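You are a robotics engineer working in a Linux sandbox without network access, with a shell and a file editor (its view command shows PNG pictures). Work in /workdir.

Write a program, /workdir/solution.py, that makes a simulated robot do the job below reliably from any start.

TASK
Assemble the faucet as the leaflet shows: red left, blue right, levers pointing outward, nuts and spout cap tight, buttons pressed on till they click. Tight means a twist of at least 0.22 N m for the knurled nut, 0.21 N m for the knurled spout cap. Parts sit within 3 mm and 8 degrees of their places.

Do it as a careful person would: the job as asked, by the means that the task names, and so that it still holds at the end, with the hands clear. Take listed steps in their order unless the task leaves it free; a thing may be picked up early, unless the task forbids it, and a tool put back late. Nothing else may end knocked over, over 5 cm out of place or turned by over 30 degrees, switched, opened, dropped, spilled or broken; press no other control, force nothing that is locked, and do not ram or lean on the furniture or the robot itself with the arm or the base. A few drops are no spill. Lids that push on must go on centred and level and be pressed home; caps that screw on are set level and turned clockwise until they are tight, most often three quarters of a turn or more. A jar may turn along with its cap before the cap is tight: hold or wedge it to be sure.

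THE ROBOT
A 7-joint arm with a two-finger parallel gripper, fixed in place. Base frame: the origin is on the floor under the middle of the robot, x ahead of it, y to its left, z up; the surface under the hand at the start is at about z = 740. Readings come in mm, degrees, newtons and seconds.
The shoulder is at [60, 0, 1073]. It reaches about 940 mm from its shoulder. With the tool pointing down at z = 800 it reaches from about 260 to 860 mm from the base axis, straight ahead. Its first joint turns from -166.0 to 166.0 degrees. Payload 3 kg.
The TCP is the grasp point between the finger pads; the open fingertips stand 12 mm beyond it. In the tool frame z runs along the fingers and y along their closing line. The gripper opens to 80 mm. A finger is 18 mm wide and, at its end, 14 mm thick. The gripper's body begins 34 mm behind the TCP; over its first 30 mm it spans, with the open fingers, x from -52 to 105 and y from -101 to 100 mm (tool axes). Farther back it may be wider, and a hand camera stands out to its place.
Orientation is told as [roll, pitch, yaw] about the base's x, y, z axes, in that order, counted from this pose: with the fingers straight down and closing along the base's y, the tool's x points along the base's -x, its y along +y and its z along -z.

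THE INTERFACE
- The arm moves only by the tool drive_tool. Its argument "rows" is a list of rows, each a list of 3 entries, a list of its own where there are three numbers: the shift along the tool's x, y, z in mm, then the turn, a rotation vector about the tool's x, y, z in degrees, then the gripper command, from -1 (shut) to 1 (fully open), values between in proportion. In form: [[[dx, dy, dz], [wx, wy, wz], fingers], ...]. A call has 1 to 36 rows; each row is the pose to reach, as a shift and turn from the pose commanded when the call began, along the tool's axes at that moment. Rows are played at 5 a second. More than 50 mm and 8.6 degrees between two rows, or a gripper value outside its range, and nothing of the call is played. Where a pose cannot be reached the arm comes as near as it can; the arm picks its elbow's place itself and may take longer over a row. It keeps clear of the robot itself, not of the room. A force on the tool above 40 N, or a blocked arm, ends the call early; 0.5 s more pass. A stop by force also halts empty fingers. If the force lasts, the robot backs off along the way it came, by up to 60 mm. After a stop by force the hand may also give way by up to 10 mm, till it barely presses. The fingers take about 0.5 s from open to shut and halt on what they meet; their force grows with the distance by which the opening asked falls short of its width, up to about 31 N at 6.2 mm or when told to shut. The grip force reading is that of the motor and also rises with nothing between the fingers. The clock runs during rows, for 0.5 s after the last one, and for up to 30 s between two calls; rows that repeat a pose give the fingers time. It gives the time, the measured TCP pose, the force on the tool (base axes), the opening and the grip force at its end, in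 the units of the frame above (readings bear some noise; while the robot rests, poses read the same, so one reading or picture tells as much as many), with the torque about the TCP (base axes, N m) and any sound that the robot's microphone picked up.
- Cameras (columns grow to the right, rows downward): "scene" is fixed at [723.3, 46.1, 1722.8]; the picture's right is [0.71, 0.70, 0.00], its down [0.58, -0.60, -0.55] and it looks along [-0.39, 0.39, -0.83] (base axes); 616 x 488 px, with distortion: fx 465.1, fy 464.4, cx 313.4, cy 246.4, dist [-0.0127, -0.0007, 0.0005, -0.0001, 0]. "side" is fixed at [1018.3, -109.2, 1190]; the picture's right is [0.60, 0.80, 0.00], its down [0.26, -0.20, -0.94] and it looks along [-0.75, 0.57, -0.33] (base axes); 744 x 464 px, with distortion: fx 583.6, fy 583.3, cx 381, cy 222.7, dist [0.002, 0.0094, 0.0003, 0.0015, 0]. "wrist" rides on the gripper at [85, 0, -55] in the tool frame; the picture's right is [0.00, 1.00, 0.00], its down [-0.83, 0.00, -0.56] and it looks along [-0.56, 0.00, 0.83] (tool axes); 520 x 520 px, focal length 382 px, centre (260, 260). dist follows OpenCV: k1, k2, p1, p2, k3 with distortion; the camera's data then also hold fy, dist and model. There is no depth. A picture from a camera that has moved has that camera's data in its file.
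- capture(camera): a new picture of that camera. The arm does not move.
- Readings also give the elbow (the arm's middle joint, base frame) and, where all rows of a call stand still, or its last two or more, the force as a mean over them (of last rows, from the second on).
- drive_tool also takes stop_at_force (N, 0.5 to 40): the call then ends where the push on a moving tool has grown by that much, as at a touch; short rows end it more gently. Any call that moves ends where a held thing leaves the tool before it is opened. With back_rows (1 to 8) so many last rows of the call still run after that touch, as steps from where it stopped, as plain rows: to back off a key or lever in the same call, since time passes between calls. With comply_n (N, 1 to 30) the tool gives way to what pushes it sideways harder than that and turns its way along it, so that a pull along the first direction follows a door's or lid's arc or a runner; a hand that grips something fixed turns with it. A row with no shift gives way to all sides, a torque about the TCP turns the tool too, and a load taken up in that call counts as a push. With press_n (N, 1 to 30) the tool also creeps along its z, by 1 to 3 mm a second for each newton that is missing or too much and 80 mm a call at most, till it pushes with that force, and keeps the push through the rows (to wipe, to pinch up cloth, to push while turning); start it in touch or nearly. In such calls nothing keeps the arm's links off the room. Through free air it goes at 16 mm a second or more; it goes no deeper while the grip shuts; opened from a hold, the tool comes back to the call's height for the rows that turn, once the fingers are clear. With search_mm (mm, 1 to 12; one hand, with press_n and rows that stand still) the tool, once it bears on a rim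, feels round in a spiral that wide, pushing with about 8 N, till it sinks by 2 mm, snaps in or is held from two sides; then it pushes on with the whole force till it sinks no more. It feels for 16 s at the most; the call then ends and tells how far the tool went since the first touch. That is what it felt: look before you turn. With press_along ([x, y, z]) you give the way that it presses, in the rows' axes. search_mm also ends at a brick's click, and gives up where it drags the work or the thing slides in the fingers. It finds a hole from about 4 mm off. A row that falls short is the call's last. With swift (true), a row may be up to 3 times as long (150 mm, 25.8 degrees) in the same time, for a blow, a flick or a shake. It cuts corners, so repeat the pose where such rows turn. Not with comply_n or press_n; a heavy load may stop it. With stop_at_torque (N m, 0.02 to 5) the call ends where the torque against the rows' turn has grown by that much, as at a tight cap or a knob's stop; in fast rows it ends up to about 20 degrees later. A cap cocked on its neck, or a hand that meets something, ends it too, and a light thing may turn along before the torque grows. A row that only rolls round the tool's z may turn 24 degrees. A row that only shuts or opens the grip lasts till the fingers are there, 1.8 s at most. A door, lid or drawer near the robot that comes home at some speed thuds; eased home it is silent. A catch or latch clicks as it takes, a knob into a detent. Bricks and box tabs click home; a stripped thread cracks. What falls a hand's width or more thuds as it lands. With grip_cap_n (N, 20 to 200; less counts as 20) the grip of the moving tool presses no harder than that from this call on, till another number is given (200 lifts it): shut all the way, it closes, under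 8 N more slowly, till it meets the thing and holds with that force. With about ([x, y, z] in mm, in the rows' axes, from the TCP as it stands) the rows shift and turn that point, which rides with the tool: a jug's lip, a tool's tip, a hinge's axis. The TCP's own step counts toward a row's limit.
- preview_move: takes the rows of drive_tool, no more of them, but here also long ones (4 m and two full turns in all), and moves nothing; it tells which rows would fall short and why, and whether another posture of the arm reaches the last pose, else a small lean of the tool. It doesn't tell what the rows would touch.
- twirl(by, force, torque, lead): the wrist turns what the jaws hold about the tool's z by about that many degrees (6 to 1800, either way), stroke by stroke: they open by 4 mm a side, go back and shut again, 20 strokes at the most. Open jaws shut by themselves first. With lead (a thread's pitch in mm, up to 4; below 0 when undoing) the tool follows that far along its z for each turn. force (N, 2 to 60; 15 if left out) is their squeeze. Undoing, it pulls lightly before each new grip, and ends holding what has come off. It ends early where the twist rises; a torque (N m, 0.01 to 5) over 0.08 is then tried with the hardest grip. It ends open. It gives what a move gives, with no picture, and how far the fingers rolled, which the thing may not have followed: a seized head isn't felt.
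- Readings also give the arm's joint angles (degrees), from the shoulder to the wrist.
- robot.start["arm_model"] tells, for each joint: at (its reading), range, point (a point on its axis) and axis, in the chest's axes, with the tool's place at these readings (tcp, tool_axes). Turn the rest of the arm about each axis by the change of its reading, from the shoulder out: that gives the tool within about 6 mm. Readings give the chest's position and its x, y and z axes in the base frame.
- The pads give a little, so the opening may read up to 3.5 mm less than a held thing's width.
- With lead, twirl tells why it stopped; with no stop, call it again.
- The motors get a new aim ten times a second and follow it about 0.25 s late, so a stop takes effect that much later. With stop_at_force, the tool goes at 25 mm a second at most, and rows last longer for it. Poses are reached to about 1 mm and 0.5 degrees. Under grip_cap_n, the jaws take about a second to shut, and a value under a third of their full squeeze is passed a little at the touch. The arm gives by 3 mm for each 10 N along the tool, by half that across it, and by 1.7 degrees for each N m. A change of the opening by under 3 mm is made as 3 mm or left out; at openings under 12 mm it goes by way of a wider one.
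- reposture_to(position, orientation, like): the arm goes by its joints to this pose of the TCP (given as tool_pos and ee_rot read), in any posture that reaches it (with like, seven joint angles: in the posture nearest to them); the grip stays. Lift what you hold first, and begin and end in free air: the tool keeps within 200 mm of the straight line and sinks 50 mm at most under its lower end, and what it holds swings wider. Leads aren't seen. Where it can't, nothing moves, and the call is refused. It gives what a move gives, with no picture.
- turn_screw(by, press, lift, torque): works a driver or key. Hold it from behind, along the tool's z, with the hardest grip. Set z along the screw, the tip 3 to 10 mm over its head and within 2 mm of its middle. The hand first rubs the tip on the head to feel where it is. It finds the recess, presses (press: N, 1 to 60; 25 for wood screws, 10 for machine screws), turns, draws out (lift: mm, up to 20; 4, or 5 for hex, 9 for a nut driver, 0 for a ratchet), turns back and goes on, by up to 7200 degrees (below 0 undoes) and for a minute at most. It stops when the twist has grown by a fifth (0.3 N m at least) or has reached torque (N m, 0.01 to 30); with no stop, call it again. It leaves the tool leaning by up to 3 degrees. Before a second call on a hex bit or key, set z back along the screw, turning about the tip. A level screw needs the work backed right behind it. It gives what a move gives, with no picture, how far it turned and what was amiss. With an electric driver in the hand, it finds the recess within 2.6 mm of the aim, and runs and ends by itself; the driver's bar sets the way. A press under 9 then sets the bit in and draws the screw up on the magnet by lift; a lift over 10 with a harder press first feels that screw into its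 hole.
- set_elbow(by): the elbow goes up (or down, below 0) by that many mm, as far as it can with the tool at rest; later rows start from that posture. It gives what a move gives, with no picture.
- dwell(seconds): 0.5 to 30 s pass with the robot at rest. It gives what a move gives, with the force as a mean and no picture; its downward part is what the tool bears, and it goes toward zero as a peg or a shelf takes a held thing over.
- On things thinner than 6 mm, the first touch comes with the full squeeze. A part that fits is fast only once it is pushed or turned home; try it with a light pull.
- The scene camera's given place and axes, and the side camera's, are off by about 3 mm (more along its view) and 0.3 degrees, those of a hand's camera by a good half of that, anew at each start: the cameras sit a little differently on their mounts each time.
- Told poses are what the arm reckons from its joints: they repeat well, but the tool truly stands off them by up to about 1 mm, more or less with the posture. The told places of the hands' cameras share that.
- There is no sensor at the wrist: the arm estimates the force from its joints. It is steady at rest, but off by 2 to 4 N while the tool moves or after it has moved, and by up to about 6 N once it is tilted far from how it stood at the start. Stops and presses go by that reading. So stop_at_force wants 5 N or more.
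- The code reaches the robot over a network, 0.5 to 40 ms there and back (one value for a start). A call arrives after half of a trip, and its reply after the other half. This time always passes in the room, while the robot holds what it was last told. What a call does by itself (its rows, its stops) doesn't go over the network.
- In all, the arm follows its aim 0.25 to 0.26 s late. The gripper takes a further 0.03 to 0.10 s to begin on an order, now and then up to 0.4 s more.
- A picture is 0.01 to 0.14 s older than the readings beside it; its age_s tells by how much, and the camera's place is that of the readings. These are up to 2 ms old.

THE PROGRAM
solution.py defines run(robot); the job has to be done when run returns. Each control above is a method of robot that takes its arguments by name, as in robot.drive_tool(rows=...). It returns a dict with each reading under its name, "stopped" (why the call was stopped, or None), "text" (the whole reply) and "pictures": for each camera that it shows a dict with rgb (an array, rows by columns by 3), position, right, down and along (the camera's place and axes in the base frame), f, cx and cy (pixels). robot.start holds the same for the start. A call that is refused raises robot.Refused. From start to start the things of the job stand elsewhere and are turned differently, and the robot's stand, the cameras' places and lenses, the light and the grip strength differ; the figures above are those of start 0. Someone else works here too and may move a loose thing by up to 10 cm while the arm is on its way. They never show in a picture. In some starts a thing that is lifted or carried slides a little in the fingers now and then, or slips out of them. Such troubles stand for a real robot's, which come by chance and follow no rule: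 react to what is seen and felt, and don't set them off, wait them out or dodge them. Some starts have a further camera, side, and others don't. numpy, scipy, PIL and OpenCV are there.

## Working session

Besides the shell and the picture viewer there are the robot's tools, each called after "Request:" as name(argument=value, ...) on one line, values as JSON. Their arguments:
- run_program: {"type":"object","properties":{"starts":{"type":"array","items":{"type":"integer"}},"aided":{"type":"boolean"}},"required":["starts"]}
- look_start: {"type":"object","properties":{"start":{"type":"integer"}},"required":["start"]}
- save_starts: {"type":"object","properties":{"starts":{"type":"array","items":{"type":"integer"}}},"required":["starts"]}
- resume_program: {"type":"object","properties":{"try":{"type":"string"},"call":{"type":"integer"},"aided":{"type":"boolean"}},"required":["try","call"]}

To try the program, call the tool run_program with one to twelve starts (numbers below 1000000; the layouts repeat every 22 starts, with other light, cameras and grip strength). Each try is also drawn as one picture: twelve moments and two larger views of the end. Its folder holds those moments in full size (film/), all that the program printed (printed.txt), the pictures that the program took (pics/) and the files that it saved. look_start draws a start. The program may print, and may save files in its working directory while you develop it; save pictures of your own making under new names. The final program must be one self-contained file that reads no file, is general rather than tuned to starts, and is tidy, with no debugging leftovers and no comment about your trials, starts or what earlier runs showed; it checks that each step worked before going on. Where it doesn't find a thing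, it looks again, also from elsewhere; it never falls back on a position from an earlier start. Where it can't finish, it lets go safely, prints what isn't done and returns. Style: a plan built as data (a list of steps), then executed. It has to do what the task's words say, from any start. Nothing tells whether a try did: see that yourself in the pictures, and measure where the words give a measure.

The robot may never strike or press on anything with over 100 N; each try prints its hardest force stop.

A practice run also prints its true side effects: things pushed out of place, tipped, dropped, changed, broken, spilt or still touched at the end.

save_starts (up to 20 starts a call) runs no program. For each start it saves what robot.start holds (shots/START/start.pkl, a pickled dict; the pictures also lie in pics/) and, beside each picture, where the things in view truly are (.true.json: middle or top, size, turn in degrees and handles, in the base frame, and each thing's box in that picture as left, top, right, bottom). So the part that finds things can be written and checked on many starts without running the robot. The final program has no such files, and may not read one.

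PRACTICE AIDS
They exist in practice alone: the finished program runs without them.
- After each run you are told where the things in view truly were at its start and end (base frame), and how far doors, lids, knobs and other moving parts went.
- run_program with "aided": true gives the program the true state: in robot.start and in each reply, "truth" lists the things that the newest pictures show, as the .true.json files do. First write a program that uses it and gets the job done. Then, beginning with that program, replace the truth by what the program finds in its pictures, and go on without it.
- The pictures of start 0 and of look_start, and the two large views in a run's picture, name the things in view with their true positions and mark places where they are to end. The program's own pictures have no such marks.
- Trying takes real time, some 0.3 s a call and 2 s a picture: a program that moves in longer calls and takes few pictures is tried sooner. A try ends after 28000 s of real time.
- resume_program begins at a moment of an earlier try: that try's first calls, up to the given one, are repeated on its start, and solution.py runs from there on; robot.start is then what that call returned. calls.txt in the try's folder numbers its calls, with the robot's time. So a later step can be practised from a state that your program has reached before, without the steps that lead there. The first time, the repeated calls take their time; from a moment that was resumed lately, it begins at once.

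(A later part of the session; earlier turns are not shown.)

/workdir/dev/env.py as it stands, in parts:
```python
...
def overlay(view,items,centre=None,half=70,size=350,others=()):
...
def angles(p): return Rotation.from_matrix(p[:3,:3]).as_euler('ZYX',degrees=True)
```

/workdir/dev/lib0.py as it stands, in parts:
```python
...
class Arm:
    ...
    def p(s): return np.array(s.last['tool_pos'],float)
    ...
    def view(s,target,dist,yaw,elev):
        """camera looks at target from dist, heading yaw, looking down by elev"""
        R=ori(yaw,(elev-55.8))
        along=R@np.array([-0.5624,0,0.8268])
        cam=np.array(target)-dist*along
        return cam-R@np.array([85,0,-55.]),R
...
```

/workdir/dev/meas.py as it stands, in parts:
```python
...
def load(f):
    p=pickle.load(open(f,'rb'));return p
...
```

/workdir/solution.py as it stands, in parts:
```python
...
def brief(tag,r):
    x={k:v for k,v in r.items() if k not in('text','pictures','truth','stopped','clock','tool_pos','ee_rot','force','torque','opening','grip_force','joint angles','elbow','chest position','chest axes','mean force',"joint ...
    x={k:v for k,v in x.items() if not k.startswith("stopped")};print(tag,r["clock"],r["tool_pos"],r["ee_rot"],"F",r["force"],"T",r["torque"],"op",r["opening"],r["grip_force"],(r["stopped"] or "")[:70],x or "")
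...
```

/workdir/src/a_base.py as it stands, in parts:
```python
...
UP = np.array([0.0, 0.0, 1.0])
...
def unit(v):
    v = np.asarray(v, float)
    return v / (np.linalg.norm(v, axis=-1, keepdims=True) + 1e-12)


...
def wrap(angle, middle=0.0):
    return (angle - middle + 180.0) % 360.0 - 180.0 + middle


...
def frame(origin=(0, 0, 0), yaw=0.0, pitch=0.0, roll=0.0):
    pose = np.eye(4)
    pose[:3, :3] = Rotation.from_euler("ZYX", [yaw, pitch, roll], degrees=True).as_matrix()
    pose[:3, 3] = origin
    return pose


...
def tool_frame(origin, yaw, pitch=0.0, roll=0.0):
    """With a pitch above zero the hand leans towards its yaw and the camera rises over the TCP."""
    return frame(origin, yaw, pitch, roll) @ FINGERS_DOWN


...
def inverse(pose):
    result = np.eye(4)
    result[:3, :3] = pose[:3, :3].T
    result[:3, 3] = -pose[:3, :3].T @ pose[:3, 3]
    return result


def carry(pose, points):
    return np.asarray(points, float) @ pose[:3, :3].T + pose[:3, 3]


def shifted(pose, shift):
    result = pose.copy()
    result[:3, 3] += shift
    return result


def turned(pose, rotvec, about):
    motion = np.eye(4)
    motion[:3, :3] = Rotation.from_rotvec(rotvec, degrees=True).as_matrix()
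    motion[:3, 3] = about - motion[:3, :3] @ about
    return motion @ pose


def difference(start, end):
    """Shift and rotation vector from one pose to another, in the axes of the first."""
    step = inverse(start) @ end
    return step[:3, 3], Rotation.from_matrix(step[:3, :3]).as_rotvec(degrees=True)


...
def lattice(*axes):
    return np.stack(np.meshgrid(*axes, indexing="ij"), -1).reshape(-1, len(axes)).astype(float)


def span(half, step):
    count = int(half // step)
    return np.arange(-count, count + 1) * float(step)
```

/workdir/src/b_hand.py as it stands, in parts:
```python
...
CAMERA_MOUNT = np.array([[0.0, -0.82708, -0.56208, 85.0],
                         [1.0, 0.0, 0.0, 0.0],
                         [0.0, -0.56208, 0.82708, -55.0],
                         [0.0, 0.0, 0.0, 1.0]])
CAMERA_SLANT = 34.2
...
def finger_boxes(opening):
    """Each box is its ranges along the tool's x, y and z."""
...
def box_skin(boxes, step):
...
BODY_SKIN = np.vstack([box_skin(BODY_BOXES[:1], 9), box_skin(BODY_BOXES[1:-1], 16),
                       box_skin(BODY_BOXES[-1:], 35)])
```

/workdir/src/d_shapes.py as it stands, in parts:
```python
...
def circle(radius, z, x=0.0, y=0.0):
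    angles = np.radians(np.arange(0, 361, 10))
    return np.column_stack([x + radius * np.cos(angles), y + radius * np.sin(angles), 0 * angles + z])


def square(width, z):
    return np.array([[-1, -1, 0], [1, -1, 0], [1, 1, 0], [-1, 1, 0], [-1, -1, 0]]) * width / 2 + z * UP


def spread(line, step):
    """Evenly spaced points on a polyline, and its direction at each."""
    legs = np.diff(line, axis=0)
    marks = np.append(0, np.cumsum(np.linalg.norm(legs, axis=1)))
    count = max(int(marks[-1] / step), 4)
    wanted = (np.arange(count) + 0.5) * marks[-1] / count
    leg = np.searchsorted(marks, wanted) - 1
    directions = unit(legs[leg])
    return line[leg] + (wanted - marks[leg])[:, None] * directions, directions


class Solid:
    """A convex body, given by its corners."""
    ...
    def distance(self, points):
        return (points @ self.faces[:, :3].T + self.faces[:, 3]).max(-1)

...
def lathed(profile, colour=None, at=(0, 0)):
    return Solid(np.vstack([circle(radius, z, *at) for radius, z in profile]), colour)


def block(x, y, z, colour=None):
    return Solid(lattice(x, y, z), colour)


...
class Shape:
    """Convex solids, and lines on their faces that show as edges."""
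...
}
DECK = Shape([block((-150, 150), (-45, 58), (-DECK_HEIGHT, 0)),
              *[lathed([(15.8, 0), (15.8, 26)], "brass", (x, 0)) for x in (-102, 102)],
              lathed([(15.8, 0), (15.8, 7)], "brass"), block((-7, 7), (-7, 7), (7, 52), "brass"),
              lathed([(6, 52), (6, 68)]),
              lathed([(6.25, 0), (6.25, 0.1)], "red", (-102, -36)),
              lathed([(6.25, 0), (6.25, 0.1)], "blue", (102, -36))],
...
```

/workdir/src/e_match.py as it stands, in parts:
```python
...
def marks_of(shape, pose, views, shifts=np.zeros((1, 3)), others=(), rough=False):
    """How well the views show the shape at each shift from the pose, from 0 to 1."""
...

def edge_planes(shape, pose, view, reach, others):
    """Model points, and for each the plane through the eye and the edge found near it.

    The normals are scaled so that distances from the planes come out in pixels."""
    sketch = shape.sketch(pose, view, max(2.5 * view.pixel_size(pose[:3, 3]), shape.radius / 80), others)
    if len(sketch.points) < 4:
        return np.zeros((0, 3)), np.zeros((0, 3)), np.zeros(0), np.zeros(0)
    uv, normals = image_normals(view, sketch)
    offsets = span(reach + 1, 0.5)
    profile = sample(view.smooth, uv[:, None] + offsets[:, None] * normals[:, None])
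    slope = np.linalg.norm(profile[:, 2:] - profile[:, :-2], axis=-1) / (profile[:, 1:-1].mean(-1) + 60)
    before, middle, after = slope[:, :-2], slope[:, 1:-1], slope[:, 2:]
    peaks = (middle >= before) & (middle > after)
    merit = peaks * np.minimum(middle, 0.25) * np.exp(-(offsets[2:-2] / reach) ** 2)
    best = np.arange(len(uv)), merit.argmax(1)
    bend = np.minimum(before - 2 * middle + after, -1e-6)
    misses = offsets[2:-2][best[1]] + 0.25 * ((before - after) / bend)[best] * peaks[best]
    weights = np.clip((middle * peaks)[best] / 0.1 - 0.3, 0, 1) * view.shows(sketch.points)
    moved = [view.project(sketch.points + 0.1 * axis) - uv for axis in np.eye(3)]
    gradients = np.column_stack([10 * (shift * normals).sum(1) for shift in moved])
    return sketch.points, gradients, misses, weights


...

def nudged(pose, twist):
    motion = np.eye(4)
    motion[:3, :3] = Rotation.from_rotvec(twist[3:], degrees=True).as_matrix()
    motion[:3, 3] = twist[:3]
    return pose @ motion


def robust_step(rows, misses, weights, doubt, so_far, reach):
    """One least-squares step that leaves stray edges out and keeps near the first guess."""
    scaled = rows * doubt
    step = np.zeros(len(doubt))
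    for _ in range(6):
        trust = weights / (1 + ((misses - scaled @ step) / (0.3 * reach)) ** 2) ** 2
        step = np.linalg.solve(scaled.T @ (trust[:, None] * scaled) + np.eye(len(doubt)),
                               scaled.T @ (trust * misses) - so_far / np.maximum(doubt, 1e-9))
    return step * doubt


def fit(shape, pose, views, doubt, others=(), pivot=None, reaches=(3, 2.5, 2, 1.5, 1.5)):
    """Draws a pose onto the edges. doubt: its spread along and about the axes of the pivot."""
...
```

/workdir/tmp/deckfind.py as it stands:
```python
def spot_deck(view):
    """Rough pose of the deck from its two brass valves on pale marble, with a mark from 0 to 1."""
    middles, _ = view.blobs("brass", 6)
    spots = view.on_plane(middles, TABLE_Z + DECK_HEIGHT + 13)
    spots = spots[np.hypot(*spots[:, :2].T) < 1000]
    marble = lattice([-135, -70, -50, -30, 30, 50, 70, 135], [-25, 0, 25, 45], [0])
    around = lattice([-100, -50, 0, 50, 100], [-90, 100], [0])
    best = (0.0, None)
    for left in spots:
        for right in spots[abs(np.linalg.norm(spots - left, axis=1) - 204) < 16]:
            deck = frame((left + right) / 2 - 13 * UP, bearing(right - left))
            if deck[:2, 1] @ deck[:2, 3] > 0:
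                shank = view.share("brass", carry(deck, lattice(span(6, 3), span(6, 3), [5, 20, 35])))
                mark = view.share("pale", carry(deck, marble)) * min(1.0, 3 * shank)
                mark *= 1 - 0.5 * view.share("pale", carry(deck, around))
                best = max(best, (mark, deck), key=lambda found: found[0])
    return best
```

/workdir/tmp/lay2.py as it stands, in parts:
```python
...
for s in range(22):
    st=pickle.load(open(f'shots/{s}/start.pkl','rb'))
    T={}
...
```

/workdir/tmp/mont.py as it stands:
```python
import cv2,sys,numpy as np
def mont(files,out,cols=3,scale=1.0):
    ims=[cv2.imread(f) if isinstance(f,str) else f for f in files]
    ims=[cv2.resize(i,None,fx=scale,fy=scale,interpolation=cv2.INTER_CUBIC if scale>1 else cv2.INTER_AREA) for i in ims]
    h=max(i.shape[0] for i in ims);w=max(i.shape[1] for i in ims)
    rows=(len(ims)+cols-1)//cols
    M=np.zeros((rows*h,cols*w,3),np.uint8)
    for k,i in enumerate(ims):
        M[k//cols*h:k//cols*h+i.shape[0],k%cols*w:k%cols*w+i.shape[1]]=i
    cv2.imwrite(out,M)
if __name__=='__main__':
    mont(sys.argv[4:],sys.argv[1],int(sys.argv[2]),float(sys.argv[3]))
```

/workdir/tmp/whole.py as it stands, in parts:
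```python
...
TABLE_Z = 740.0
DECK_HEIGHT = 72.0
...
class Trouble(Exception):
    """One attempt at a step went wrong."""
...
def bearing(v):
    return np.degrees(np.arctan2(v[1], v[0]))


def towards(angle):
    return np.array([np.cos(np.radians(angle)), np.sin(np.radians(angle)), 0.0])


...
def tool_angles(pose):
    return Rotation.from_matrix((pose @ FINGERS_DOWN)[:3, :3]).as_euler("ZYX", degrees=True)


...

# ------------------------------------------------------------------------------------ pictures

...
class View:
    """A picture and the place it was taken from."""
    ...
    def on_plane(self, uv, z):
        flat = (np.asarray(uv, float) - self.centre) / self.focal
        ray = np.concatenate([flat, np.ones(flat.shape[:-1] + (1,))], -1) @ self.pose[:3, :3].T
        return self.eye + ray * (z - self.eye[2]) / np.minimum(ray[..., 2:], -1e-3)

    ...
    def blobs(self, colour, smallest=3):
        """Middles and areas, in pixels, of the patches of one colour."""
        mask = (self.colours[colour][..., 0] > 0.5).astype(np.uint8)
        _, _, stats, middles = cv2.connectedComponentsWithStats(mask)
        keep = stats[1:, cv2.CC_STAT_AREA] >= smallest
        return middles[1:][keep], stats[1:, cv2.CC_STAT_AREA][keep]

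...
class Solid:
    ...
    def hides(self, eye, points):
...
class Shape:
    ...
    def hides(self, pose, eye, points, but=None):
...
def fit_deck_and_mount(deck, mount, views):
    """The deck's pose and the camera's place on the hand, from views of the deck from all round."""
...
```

View /workdir/tmp/a.png

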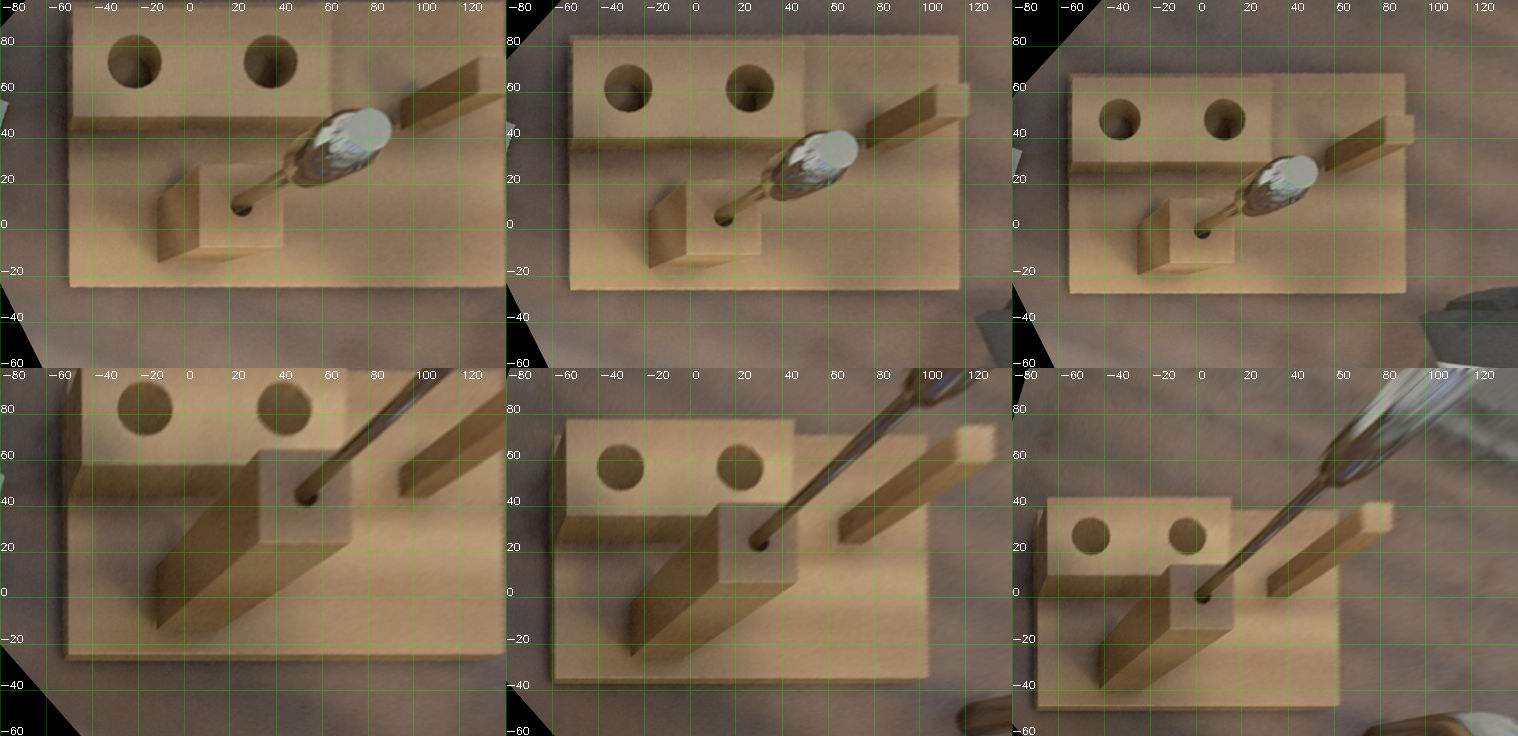

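```bash
cd /workdir && cat >> src/d_shapes.py <<'E'
TRAY = Shape([block((-50, 141), (-25, 99), (0, 6)), block((-14, 14), (-14, 14), (6, 45)),
              block((-50, 54), (43, 89), (6, 18.5)), block((94, 106), (44, 56), (6, 35))],
             [circle(10.5, 18.5, -25.5, 65), circle(10.5, 18.5, 29.5, 65), circle(3.5, 45)])
LEAFLET = Shape([Solid([(x, y, z) for x in (-209, 209) for y, z in ((0, 0), (135, 272), (270, 0))], "pale")],
                [np.array([[-209, 0, 0], [209, 0, 0], [209, 135, 272], [-209, 135, 272], [-209, 0, 0]], float)],
                outlined=False)
E
python3 - <<'E'
s=open('/workdir/src/b_hand.py').read().rstrip('\n')
s+='''
UPPER_ARM, FOREARM, FOREARM_KINK, WRIST_OFFSET, HAND_LENGTH = 326.6, 392.8, 12.1, 88.0, 207.0

Posture = namedtuple("Posture", "wrist forearm hinge stretch roll bend twist")


def hand_points(poses, opening):
    skin = np.vstack([box_skin(finger_boxes(opening), 5), BODY_SKIN])
    return skin @ poses[:, :3, :3].transpose(0, 2, 1) + poses[:, None, :3, 3]


def posture_for(shoulder, poses):
    """How the arm stands, with its elbow up, at each of the poses."""
    def dot(a, b):
        return (a * b).sum(-1)

    def square_to(v, axis):
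        return unit(v - dot(v, axis)[:, None] * axis)

    along = poses[:, :3, 2]
    flange = poses[:, :3, 3] - HAND_LENGTH * along
    offset = square_to(unit((flange - shoulder) * [1, 1, 0]) + 0.3 * UP, along)
    for _ in range(6):
        wrist = flange - WRIST_OFFSET * offset
        stretch, line = np.linalg.norm(wrist - shoulder, axis=1), unit(wrist - shoulder)
        cosine = (stretch ** 2 + FOREARM ** 2 - UPPER_ARM ** 2) / (2 * stretch * FOREARM)
        dip = np.arccos(np.clip(cosine, -1, 1))[:, None] + np.radians(FOREARM_KINK)
        forearm = np.cos(dip) * line - np.sin(dip) * square_to(UP, line)
        offset = square_to(forearm, along)
    hinge = unit(np.cross(forearm, along))
    roll = np.arccos(np.clip(dot(hinge, unit(np.cross(UP, line))), -1, 1))
    bend = np.arccos(np.clip(dot(forearm, along), -1, 1))
    twist = np.arctan2(dot(offset, poses[:, :3, 1]), -dot(offset, poses[:, :3, 0]))
    return Posture(wrist, forearm, hinge, stretch, np.degrees(roll), np.degrees(bend),
                   wrap(np.degrees(twist), -45))


def line_between(start, end, step, turn=7.5):
    shift, rotvec = difference(start, end)
    count = max(1, int(np.ceil(np.linalg.norm(shift) / step)), int(np.ceil(np.linalg.norm(rotvec) / turn)))
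    return [nudged(start, np.append(shift, rotvec) * k / count) for k in range(1, count + 1)]


class Arm:
    """The robot's controls, in poses of the base frame."""

    def __init__(self, robot):
        self.robot, self.reading = robot, robot.start
        self.shoulder = np.add(robot.start["chest position"], robot.start["arm_model"]["point"][1])
        self.mount = CAMERA_MOUNT
        self.fingers = self.opening / 40 - 1

    @property
    def pose(self):
        roll, pitch, yaw = self.reading["ee_rot"]
        return tool_frame(self.reading["tool_pos"], yaw, pitch, roll)

    @property
    def opening(self):
        return self.reading["opening"]

    def strain(self, poses):
        """0 where the arm is at ease, 1 or more at the end of its reach or of a joint's range."""
        arm = posture_for(self.shoulder, poses)
        return (np.maximum((arm.stretch - 620) / 94, 0) ** 4 + np.maximum((330 - arm.stretch) / 90, 0) ** 2
                + np.maximum((40 - arm.bend) / 28, 0) ** 2 + np.maximum((arm.roll - 50) / 60, 0) ** 2
                + np.maximum((abs(arm.twist + 45) - 115) / 42, 0) ** 2)

    def link_balls(self, poses):
        """Middles of balls of 55 mm radius that cover the wrist and the forearm."""
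        arm = posture_for(self.shoulder, poses)
        return np.stack([arm.wrist + side * arm.hinge - back * arm.forearm
                         for back, sides in ((0, 80), (60, 70), (120, 45), (180, 20), (240, 10))
                         for side in (-sides, 0, sides)], 1)

    def rows(self, path):
        here = self.pose
        return [[*(part.tolist() for part in difference(here, pose)), self.fingers] for pose in path]

    def follow(self, waypoints, step=45.0, turn=7.5, **options):
        """Goes through the waypoints. Tells why it was stopped, or None."""
        path = [self.pose]
        for waypoint in waypoints:
            path += line_between(path[-1], waypoint, step, turn)
        for first in range(1, len(path), 22):
            shift, rotvec = difference(self.pose, path[first - 1])
            if np.linalg.norm(shift) > 4.5 or np.linalg.norm(rotvec) > 1.0 + 7.5 - turn:
                return "it fell short"
            self.reading = self.robot.drive_tool(rows=self.rows(path[first:first + 22]), **options)
            if self.reading["stopped"]:
                return self.reading["stopped"]
        shift, rotvec = difference(self.pose, path[-1])
        return "it fell short" if np.linalg.norm(shift) > 5 or np.linalg.norm(rotvec) > 2.5 else None

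    def settle(self, pose):
        for _ in range(4):
            shift, rotvec = difference(self.pose, pose)
            if np.linalg.norm(shift) < 0.3 and np.linalg.norm(rotvec) < 0.25:
                return
            self.follow([pose, pose])

    def open(self, opening):
        self.fingers = float(np.clip(opening / 40 - 1, -1, 1))
        self.reading = self.robot.drive_tool(rows=self.rows([self.pose] * 3))

    def photograph(self):
        self.reading = self.robot.dwell(seconds=0.5)
        picture = self.robot.capture(camera="wrist")["pictures"]["wrist"]
        return View(picture, self.pose, self.mount, self.opening)
'''
open('/workdir/src/b_hand.py','w').write(s)
s=open('/workdir/src/e_match.py').read()
i=s.index('def nudged');j=s.index('def robust_step')
n=s[i:j];s=s[:i]+s[j:]
s=s.replace('''def edge_planes''','''def sweep(shape, poses, views, shifts, others=(), rough=True):
    """The best mark and pose among the poses, each tried at all shifts."""
    marks = np.array([marks_of(shape, pose, views, shifts, others, rough) for pose in poses])
    best, shift = np.unravel_index(marks.argmax(), marks.shape)
    return marks.max(), shifted(poses[best], shifts[shift])


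def level_shifts(half, step, heights=(0,)):
    return lattice(span(half, step), span(half, step), heights)


def yawed(pose, angles):
    return [turned(pose, angle * UP, pose[:3, 3]) for angle in angles]


def edge_planes''')
open('/workdir/src/e_match.py','w').write(s)
s=open('/workdir/src/a_base.py').read()
s=s.replace('def difference(',n+'def difference(')
open('/workdir/src/a_base.py','w').write(s)
E
cat > tmp/t.py <<'E'
exec(open('/workdir/dev/env.py').read())
exec(open('/workdir/tmp/deckfind.py').read())
ims=[]
for s in range(22):
    st=pickle.load(open(f'shots/{s}/start.pkl','rb'))
    v=View(st['pictures']['scene'])
    mk,deck=spot_deck(v)
    t=time.time()
    if deck is None: print(s,'none');continue
    m2,deck=sweep(DECK,yawed(deck,span(4,2)),[v],lattice(span(112,4),span(16,4),[0])@deck[:3,:3].T)
    deck=fit(DECK,deck,[v],[5,5,0,0,0,2])
    ml,lf=sweep(LEAFLET,yawed(deck@frame((0,220,-72)),span(16,2)),[v],lattice(span(200,5),span(130,5),[0])@deck[:3,:3].T)
    lf=fit(LEAFLET,lf,[v],[5,5,0,0,0,2])
    r=inverse(deck)@lf
    print(s,round(mk,2),round(m2,2),deck[:2,3],angles(deck)[:1],'leaf',round(ml,2),marks_of(LEAFLET,lf,[v]),r[:2,3],angles(r)[:1],round(time.time()-t,1),st['pictures']['scene']['dist'][0])
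    ims.append(overlay(v,[(DECK,deck),(LEAFLET,lf)],carry(lf,[0,-40,100]),half=190,size=300))
mont(ims,'tmp/a.png',6,1)
E
python3 tmp/t.py
```

```text
0 0.97 0.29 [250.02 538.86] [0.19] leaf 0.71 [0.7] [ 12.57 187.81] [-0.01] 0.8 -0.0127
1 0.89 0.19 [376.15 453.47] [-44.8] leaf 0.69 [0.73] [-65.33 185.05] [-1.92] 1.0 -0.0127
2 0.89 0.3 [479.62 421.87] [-45.09] leaf 0.57 [0.61] [-83.59 169.82] [6.02] 0.7 -0.0127
3 0.87 0.25 [413.9 486.5] [-45.09] leaf 0.68 [0.79] [-76.04 230.79] [-1.44] 0.9 -0.0127
4 0.96 0.4 [485.94 402.26] [-44.75] leaf 0.67 [0.67] [-60.05 212.02] [-1.94] 0.8 -0.0127
5 0.37 0.02 [418.55 441.47] [-32.65] leaf 0.65 [0.69] [114.14 146.38] [-16.19] 0.8 -0.0127
6 0.73 0.65 [588.01  -7.39] [-90.16] leaf 0.69 [0.72] [-119.77  144.53] [-0.15] 1.1 -0.0127
7 0.84 0.15 [534.42  50.57] [-89.62] leaf 0.66 [0.69] [-16.23 185.43] [-0.04] 0.8 -0.0127
8 0.88 0.11 [442.18 446.22] [-45.18] leaf 0.63 [0.68] [ 64.94 205.46] [0.22] 0.8 -0.0127
9 0.86 0.13 [104.31 582.43] [0.02] leaf 0.73 [0.83] [ 51.64 196.76] [2.43] 0.8 -0.0127
10 0.88 0.49 [ 374.87 -374.88] [-134.78] leaf 0.67 [0.8] [  9.35 208.26] [-5.] 0.8 -0.0127
11 0.9 0.16 [539.16   8.85] [-88.82] leaf 0.69 [0.73] [ 64.36 187.91] [-10.57] 0.8 -0.0127
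12 0.93 0.22 [485.23 483.62] [-44.25] leaf 0.7 [0.79] [ 70.02 213.11] [-2.38] 0.9 -0.0127
13 0.82 0.08 [ 99.86 589.08] [0.21] leaf 0.61 [0.66] [ 23.36 217.78] [-4.31] 0.8 -0.0127
14 0.88 0.41 [477.13 409.05] [-45.37] leaf 0.67 [0.78] [  4.54 207.29] [4.11] 1.0 -0.0127
15 0.9 0.38 [489.65 342.05] [-45.06] leaf 0.6 [0.64] [-26.4  167.26] [-1.83] 1.1 -0.0127
16 0.81 0.1 [550.67 410.55] [-44.95] leaf 0.58 [0.62] [ -1.37 179.11] [-4.1] 0.9 -0.0127
17 0.82 0.41 [ 579.7  -152.49] [-90.18] leaf 0.61 [0.63] [-71.27 214.06] [0.09] 1.2 -0.0127
18 0.95 0.3 [587.14  -0.65] [-90.07] leaf 0.67 [0.74] [-16.94 225.42] [-1.48] 0.9 -0.0127
19 0.92 0.45 [509.29 375.55] [-44.87] leaf 0.58 [0.63] [ 70.3  191.66] [-1.58] 0.8 -0.0127
20 0.75 0.25 [480.83 416.89] [-44.83] leaf 0.63 [0.75] [-74.68 170.31] [-4.67] 0.8 -0.0127
21 0.9 0.23 [523.79 313.68] [-45.37] leaf 0.63 [0.67] [-105.29  193.28] [-1.41] 0.8 -0.0127
```

View /workdir/tmp/a.png

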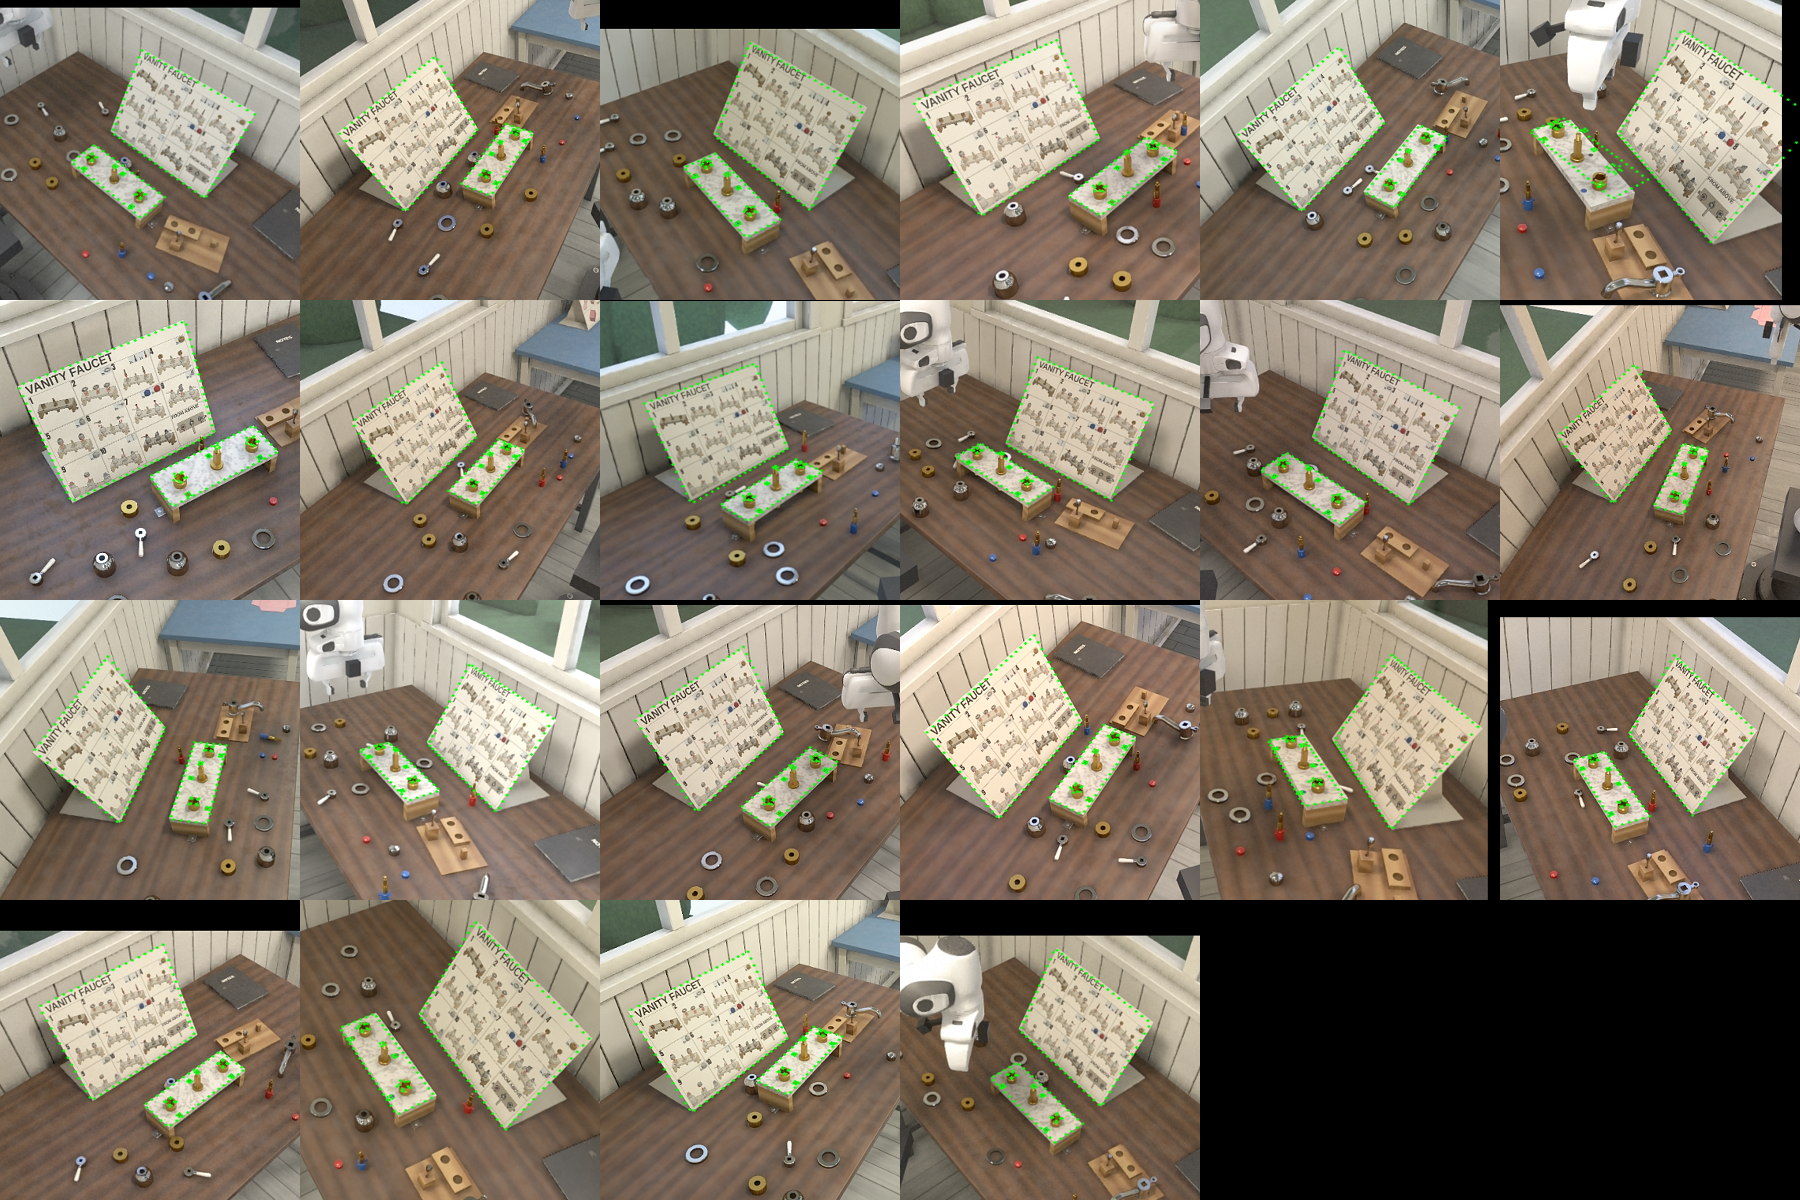

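```bash
cd /workdir && python3 - <<'E'
s=open('src/d_shapes.py').read()
i=s.index('DECK = Shape');j=s.index('TRAY = ')
s=s[:i]+'''DECK_TOP = rectangle((-150, 150), (-45, 58), 0)
FITTINGS = [*[lathed([(15.8, 0), (15.8, 26)], "brass", (x, 0)) for x in (-102, 102)],
            lathed([(15.8, 0), (15.8, 7)]), block((-7, 7), (-7, 7), (7, 52), "brass"), lathed([(6, 52), (6, 68)])]
DECK_FROM_AFAR = Shape([block((-150, 150), (-45, 58), (-1, 0), "pale"), *FITTINGS], [DECK_TOP], outlined=False)
DECK = Shape([block((-150, 150), (-45, 58), (-DECK_HEIGHT, 0)), *FITTINGS,
              lathed([(6.25, 0), (6.25, 0.1)], "red", (-102, -36)),
              lathed([(6.25, 0), (6.25, 0.1)], "blue", (102, -36))],
             [DECK_TOP, circle(6.25, 0.1, -102, -36), circle(6.25, 0.1, 102, -36), circle(5.6, 0, 0, 35),
              *[circle(radius, 26, x) for radius in (15.8, 10.6) for x in (-102, 102)], circle(6, 68)],
             outlined=False)
'''+s[j:]
i=s.index('def square(');j=s.index('def spread')
s=s[:i]+'''def rectangle(x, y, z):
    return lattice(x, y, [z])[[0, 1, 3, 2, 0]]


def square(width, z):
    return rectangle((-width / 2, width / 2), (-width / 2, width / 2), z)


'''+s[j:]
open('src/d_shapes.py','w').write(s)
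E
cat > src/f_room.py <<'E'
# ---------------------------------------------------------------------------------------- room

class Thing:
    def __init__(self, kind, shape, pose):
        self.kind, self.shape = kind, shape
        self.seated = False
        self.put(pose)

    def put(self, pose):
        """Also works out the room that it takes: its solids, drawn down to the table."""
        self.pose = pose
        self.middle = carry(pose, self.shape.middle)
        self.columns = []
        for solid in self.shape.solids:
            corners = carry(pose, solid.corners)
            self.columns.append(Solid(np.vstack([corners, corners * [1, 1, 0] + (TABLE_Z - 5) * UP])))


def gaps_to(things, points, far=25.0):
    """Distance from each point to the nearest of the things, up to far."""
    flat = points.reshape(-1, 3)
    gaps = np.full(len(flat), far)

    def within(chosen, low, high):
        for axis in (2, 0, 1):
            values = flat[chosen, axis]
            chosen = chosen[(values > low[axis] - far) & (values < high[axis] + far)]
        return chosen

    for thing in things:
        near = within(np.arange(len(flat)), np.min([column.low for column in thing.columns], 0),
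                      np.max([column.high for column in thing.columns], 0))
        for column in thing.columns if len(near) else ():
            nearer = within(near, column.low, column.high)
            for chunk in np.array_split(nearer, len(nearer) // 20000 + 1) if len(nearer) else ():
                gaps[chunk] = np.minimum(gaps[chunk], column.distance(flat[chunk]))
    return gaps.reshape(points.shape[:-1])


def deck_guesses(view):
    """Poses of the deck, best first, that put one of its brass fittings on a brass patch."""
    middles, areas = view.blobs("brass", 5)
    spots = view.on_plane(middles[np.argsort(-areas)], TABLE_Z + DECK_HEIGHT + 13) - 13 * UP
    guesses = []
    for spot in spots[abs(np.hypot(*spots[:, :2].T) - 600) < 300][:12]:
        poses = [frame(spot, bearing(spot) - 90 + angle) for angle in span(60, 3)]
        shifts = lattice(span(112, 4), span(16, 4), [0])
        guesses.append(max((sweep(DECK_FROM_AFAR, [pose], [view], shifts @ pose[:3, :3].T) for pose in poses),
                           key=by_mark))
    return sorted(guesses, key=by_mark, reverse=True)


def find_leaflet(deck, views):
    shifts = lattice(span(250, 5), span(140, 5), [0]) @ deck[:3, :3].T
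    _, pose = sweep(LEAFLET, yawed(deck @ frame((0, 220, -DECK_HEIGHT)), span(24, 2)), views, shifts)
    pose = fit(LEAFLET, pose, views, [5, 5, 0, 0, 0, 2])
    return marks_of(LEAFLET, pose, views)[0], pose
E
sed -i 's/^def level_shifts/def by_mark(found):\n    return found[0]\n\n\ndef level_shifts/' src/e_match.py
cat > tmp/t.py <<'E'
exec(open('/workdir/dev/env.py').read())
for s in range(40):
    st=pickle.load(open(f'shots/{s}/start.pkl','rb'))
    v=View(st['pictures']['scene']);t=time.time()
    g=deck_guesses(v);deck=g[0][1]
    o=[m for m,p in g if np.linalg.norm(p[:3,3]-deck[:3,3])>20]
    print(s,round(g[0][0],2),deck[:2,3].round(),angles(deck)[:1].round(),round(o[0],2) if o else 0,round(time.time()-t,1),end=' | ' if s%3<2 else '\n')
E
python3 tmp/t.py
```

```text
0 0.74 [250. 536.] [-0.] 0.1 2.2 | 1 0.76 [373. 454.] [-45.] 0.36 3.6 | 2 0.72 [479. 424.] [-45.] 0.31 3.9
3 0.63 [414. 488.] [-46.] 0.26 3.2 | 4 0.77 [491. 406.] [-45.] 0.38 4.1 | 5 0.66 [411. 423.] [-45.] 0.24 3.1
6 0.73 [587.  -9.] [-90.] 0.22 3.1 | 7 0.74 [531.  50.] [-89.] 0.27 4.3 | 8 0.71 [442. 448.] [-45.] 0.24 3.9
9 0.66 [106. 581.] [0.] 0.22 3.6 | 10 0.74 [ 374. -375.] [-134.] 0.07 2.2 | 11 0.79 [538.  12.] [-90.] 0.14 2.8
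12 0.8 [484. 485.] [-46.] 0.39 3.7 | 13 0.68 [ 97. 589.] [1.] 0.11 2.2 | 14 0.71 [475. 412.] [-46.] 0.27 4.2
15 0.77 [489. 340.] [-45.] 0.35 3.7 | 16 0.68 [557. 417.] [-45.] 0.31 4.5 | 17 0.75 [ 578. -152.] [-90.] 0.16 2.8
18 0.73 [588.  -2.] [-89.] 0.42 3.8 | 19 0.77 [512. 379.] [-44.] 0.37 4.0 | 20 0.66 [478. 417.] [-44.] 0.34 4.8
21 0.66 [519. 312.] [-44.] 0.33 3.9 | 22 0.67 [239. 538.] [1.] 0.09 2.7 | 23 0.68 [381. 442.] [-45.] 0.32 4.3
24 0.66 [485. 409.] [-44.] 0.19 4.8 | 25 0.67 [413. 478.] [-44.] 0.38 4.1 | 26 0.77 [486. 413.] [-44.] 0.35 3.5
27 0.76 [411. 410.] [-44.] 0.38 2.3 | 28 0.69 [585.  -6.] [-89.] 0.13 3.5 | 29 0.66 [536.  53.] [-92.] 0.25 3.8
30 0.79 [450. 447.] [-45.] 0.34 3.6 | 31 0.54 [100. 585.] [1.] 0.16 3.6 | 32 0.68 [ 377. -379.] [-134.] 0.26 3.6
33 0.74 [542.  -0.] [-89.] 0.2 3.1 | 34 0.73 [482. 487.] [-45.] 0.31 3.6 | 35 0.78 [101. 586.] [-0.] 0.38 3.8
36 0.68 [493. 420.] [-44.] 0.31 3.6 | 37 0.66 [479. 347.] [-46.] 0.21 3.6 | 38 0.66 [546. 426.] [-45.] 0.15 2.6
39 0.69 [ 587. -148.] [-91.] 0.29 3.3 | 
```

```bash
cd /workdir && cat > src/g_move.py <<'E'
# ---------------------------------------------------------------------------- moving and looking

class Mover:
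    """Takes the hand, and what it holds, from place to place without touching what is known."""

    def __init__(self, robot):
        self.arm = Arm(robot)
        self.deck = self.leaflet = self.tray = None
        self.parts = []
        self.held = self.grasp = None

    def things(self, but=None):
        known = (self.deck, self.leaflet, self.tray, *self.parts)
        return [thing for thing in known if thing not in (None, but, self.held)]

    def clearance(self, poses, opening, but=None, loaded=False):
        points = hand_points(poses, opening)
        if loaded:
            load = carry(inverse(self.grasp), self.held.shape.corners[::3])
            points = np.concatenate([points, [carry(pose, load) for pose in poses]], 1)
        links = gaps_to(self.things(but), self.arm.link_balls(poses), 80.0) - 55
        return np.minimum(gaps_to(self.things(but), points).min(1), links.min(1))

    def route(self, start, goal, twist):
        """Poses from start to goal, turning the way that the last joint, now at twist, allows."""
        shoulder = self.arm.shoulder
        first, last = tool_angles(start), tool_angles(goal)
        swing = wrap(bearing(goal[:3, 3] - shoulder) - bearing(start[:3, 3] - shoulder))
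        last[0] = wrap(last[0], first[0] + swing + twist - posture_for(shoulder, goal[None]).twist[0])
        count = int(max(np.linalg.norm(goal[:3, 3] - start[:3, 3]) / 30, np.abs(last - first).max() / 6)) + 2
        routes = []
        for ease in (0.0, 0.4, 0.8):
            route = []
            for share in np.linspace(0, 1, count):
                origin = start[:3, 3] + share * (goal[:3, 3] - start[:3, 3])
                angles = first + share * (last - first)
                pull = ease * np.sin(np.pi * share)
                outward = (origin - shoulder) * [1, 1, 0]
                route.append(tool_frame(origin + pull * (540 * unit(outward) - outward),
                                        angles[0], *(1 - pull) * angles[1:]))
            routes.append(np.array(route))
        return min(routes, key=lambda poses: max(self.arm.strain(poses).max(), 0.5))

    def travel(self, goal):
        """Up as far as needed, across, and down to the goal."""
        arm = self.arm
        route = self.route(arm.pose, goal, arm.reading["joint angles"][6])
        for floor in np.arange(route[:, 2, 3].min(), 1200, 12):
            route[:, 2, 3] = np.maximum(route[:, 2, 3], floor)
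            if self.clearance(route, arm.opening, loaded=self.held is not None).min() >= 14:
                break
        stop = arm.follow([route[0], *route, route[-1], goal], step=35 if self.held else 45)
        if stop == FELL_SHORT:
            stop = arm.follow([shifted(arm.pose, max(route[-1, 2, 3] - arm.pose[2, 3], 0) * UP)])
            stop = arm.reposture(route[-1]) or arm.follow([goal])
        if stop:
            raise Trouble(f"the arm was stopped on its way: {stop}")

    def viewpoint(self, target, distance, slants=(0, 12, 24, 36), liked=0.0, yaws=span(179, 15), but=None):
        """The easiest pose from which the wrist camera has the target in the middle of its picture."""
        choices = lattice(yaws, slants)
        poses = np.array([tool_frame((0, 0, 0), yaw, CAMERA_SLANT - slant) for yaw, slant in choices])
        cameras = poses @ self.arm.mount
        eyes = target - distance * cameras[:, :3, 2]
        poses[:, :3, 3] = eyes - cameras[:, :3, 3]
        strain = self.arm.strain(poses)
        twist = posture_for(self.arm.shoulder, poses).twist - self.arm.reading["joint angles"][6]
        cost = 3 * strain + abs(choices[:, 1] - liked) / 15 + abs(twist) / 120
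        for index in np.argsort(cost):
            around = target + lattice([-12, 12], [-12, 12], [0])
            hidden = any(thing.shape.hides(thing.pose, eyes[index], around).any() for thing in self.things(but))
            if strain[index] < 0.8 and not hidden and self.clearance(poses[index][None], 80.0)[0] >= 18:
                return poses[index]
        return None

    def look(self, target, distance, **wishes):
        """A list of one view of the target, or of none where the hand cannot get a sight of it."""
        for farther in (0, 50, 120):
            pose = self.viewpoint(target, distance + farther, **wishes)
            if pose is not None:
                self.travel(pose)
                return [self.arm.photograph()]
        return []
E
python3 - <<'E'
s=open('/workdir/src/b_hand.py').read()
s=s.replace('"it fell short"','FELL_SHORT').replace('Posture = namedtuple','FELL_SHORT = "it fell short of its aim"\n\nPosture = namedtuple')
s=s.replace('''    def open(self''','''    def reposture(self, pose):
        yaw, pitch, roll = tool_angles(pose)
        try:
            self.reading = self.robot.reposture_to(position=pose[:3, 3].tolist(), orientation=[roll, pitch, yaw])
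        except self.robot.Refused:
            return FELL_SHORT
        return self.reading["stopped"]

    def open(self''')
open('/workdir/src/b_hand.py','w').write(s)
E
cat > src/h_survey.py <<'E'
class Surveyor(Mover):
    """Finds the deck, what stands round it, and the parts."""

    def __init__(self, robot):
        super().__init__(robot)
        self.overview = []

    def find_deck(self):
        """From the fixed cameras if it can; else it swings the arm and looks again with all."""
        arm = self.arm
        pictures = arm.robot.start["pictures"]
        views = [View(pictures["scene"])]
        heading = bearing(arm.pose[:3, 3])
        for swing in (-40, 40, -80, 80, 0):
            for view in views:
                for mark, guess in deck_guesses(view)[:2]:
                    if mark > 0.4 and self.confirm_deck(guess):
                        return
            azimuth = np.clip(heading + swing, -130, 130)
            self.travel(tool_frame(480 * towards(azimuth) + 1150 * UP, azimuth))
            views = [arm.photograph(), arm.fixed_view()]
        raise Trouble("the deck was not found")

    def confirm_deck(self, guess):
        views = self.look(guess[:3, 3], 400)
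        mark, pose = sweep(DECK, yawed(guess, span(4, 1)), views, level_shifts(30, 1.5))
        if mark < 0.3:
            return False
        self.deck = Thing("deck", DECK, fit(DECK, pose, views, [3, 3, 0, 0, 0, 1]))
        self.overview = views
        return True

    def find_leaflet(self):
        for attempt in range(3):
            views = [self.arm.fixed_view()]
            mark, pose = find_leaflet(self.deck.pose, views)
            if mark < 0.35:
                views = self.look(carry(self.deck.pose, [100 * (attempt - 1), 220, 0]), 480, liked=20)
                mark, pose = find_leaflet(self.deck.pose, views)
            if mark >= 0.35:
                self.leaflet = Thing("leaflet", LEAFLET, pose)
                return

    def calibrate(self):
        """Looks at the deck from all round, near and far, to place both it and the wrist camera."""
        deck, views = self.deck.pose, list(self.overview)
        for turn, x, distance, slant in ((-90, -102, 180, 34), (-90, 0, 300, 0), (0, 102, 180, 34), (0, -102, 190, 5),
                                         (90, -102, 180, 34), (90, 102, 190, 5), (180, 102, 180, 34),
                                         (180, 0, 300, 10)):
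            views += self.look(carry(deck, [x, -10, 13]), distance, slants=(slant, 20), liked=slant,
                               yaws=bearing(deck[:3, 3]) + turn + span(30, 10), but=self.deck)
        deck, self.arm.mount = fit_deck_and_mount(deck, self.arm.mount, views)
        self.deck.put(frame(deck[:3, 3], bearing(deck[:3, 0])))
        if marks_of(DECK, self.deck.pose, views)[0] < 0.5:
            raise Trouble("the pictures of the deck do not agree")

    def survey(self):
        spots = [(x, -150) for x in span(450, 180)] + [(x, 130) for x in span(450, 150)[::-1]]
        spots = [(x, -150) for x in np.arange(-450, 451, 180)] + [(x, 130) for x in np.arange(450, -451, -180)]
        for x, y in spots:
            self.overview += self.look(carry(self.deck.pose, [x, y, -DECK_HEIGHT]), 400)
E
python3 - <<'E'
s=open('/workdir/src/b_hand.py').read()
s+='''
    def fixed_view(self):
        return View(self.robot.capture(camera="scene")["pictures"]["scene"])
'''
open('/workdir/src/b_hand.py','w').write(s)
E
cat > dev/tail.py <<'E'
# ======================= development harness =======================
import pickle as _pickle, time as _time, traceback as _tb
np.set_printoptions(suppress=True, precision=2, linewidth=200)
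LOG = {"calls": [], "views": [], "notes": []}
def _slim(r): return {k: v for k, v in r.items() if k not in ("pictures",)}
class _Proxy:
    def __init__(s, r): s._r = r; s.start = r.start; s.Refused = r.Refused; LOG["start"] = _slim(r.start)
    def __getattr__(s, n):
        f = getattr(s._r, n)
        def g(**kw):
            t = _time.time()
            r = f(**kw); e = _slim(r); e["real"] = _time.time() - t
            for cam, p in (r.get("pictures") or {}).items():
                e["pic"] = dict(p, rgb=cv2.imencode(".png", np.asarray(p["rgb"]))[1], cam=cam)
            LOG["calls"].append((n, kw, e))
            if r.get("stopped") or r.get("heard"):
                print(f"   [{len(LOG['calls'])}] {n}: {str(r.get('stopped'))[:70]} heard={r.get('heard')} pos={r.get('tool_pos')} F={r.get('force')} op={r.get('opening')}")
            return r
        return g
_photo = Arm.photograph
def _photograph(self):
    v = _photo(self); v.index = len(LOG["calls"]) - 1
    LOG["views"].append((v.index, v.tool, v.opening)); return v
Arm.photograph = _photograph
def note(*a):
    print(f"[{len(LOG['calls'])}]", *a)
def _state(job):
    return dict(mount=job.arm.mount, things=[(t.kind, t.pose, t.seated) for t in (job.deck, job.leaflet, job.tray, *job.parts) if t])
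def _wrap(body):
    def run(robot):
        t = _time.time()
        try: body(_Proxy(robot))
        except Exception: print(_tb.format_exc())
        finally:
            _pickle.dump(LOG, open("log.pkl", "wb"))
            print("real", round(_time.time() - t), "cpu", round(_time.process_time()), "calls", len(LOG["calls"]), "pics", len(LOG["views"]))
    return run
E
cat > dev/build.py <<'E'
import glob,sys
parts=[open(f).read().strip('\n') for f in sorted(glob.glob('/workdir/src/*.py'))]
for f in sys.argv[1:]: parts.append(open(f'/workdir/dev/{f}.py').read().strip('\n'))
open('/workdir/solution.py','w').write('\n\n\n'.join(parts)+'\n')
E
cat > dev/x_survey.py <<'E'
def body(robot):
    j = Surveyor(robot)
    j.find_deck(); j.find_leaflet(); LOG["rough"] = _state(j); n0 = len(LOG["views"])
    j.calibrate(); LOG["calib"] = len(LOG["views"])
    note(j.deck.pose[:3, 3], bearing(j.deck.pose[:3, 0]), difference(CAMERA_MOUNT, j.arm.mount))
    j.survey(); LOG["state"] = _state(j); LOG["survey"] = len(LOG["views"])
    LOG["preview"] = _slim(robot.preview_move(rows=[[[0, 0, 50], [0, 0, 0], 1], [[0, 0, 1500], [0, 0, 0], 1]]))
run = _wrap(body)
E
python3 dev/build.py tail x_survey
```

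```text
(no output)
```

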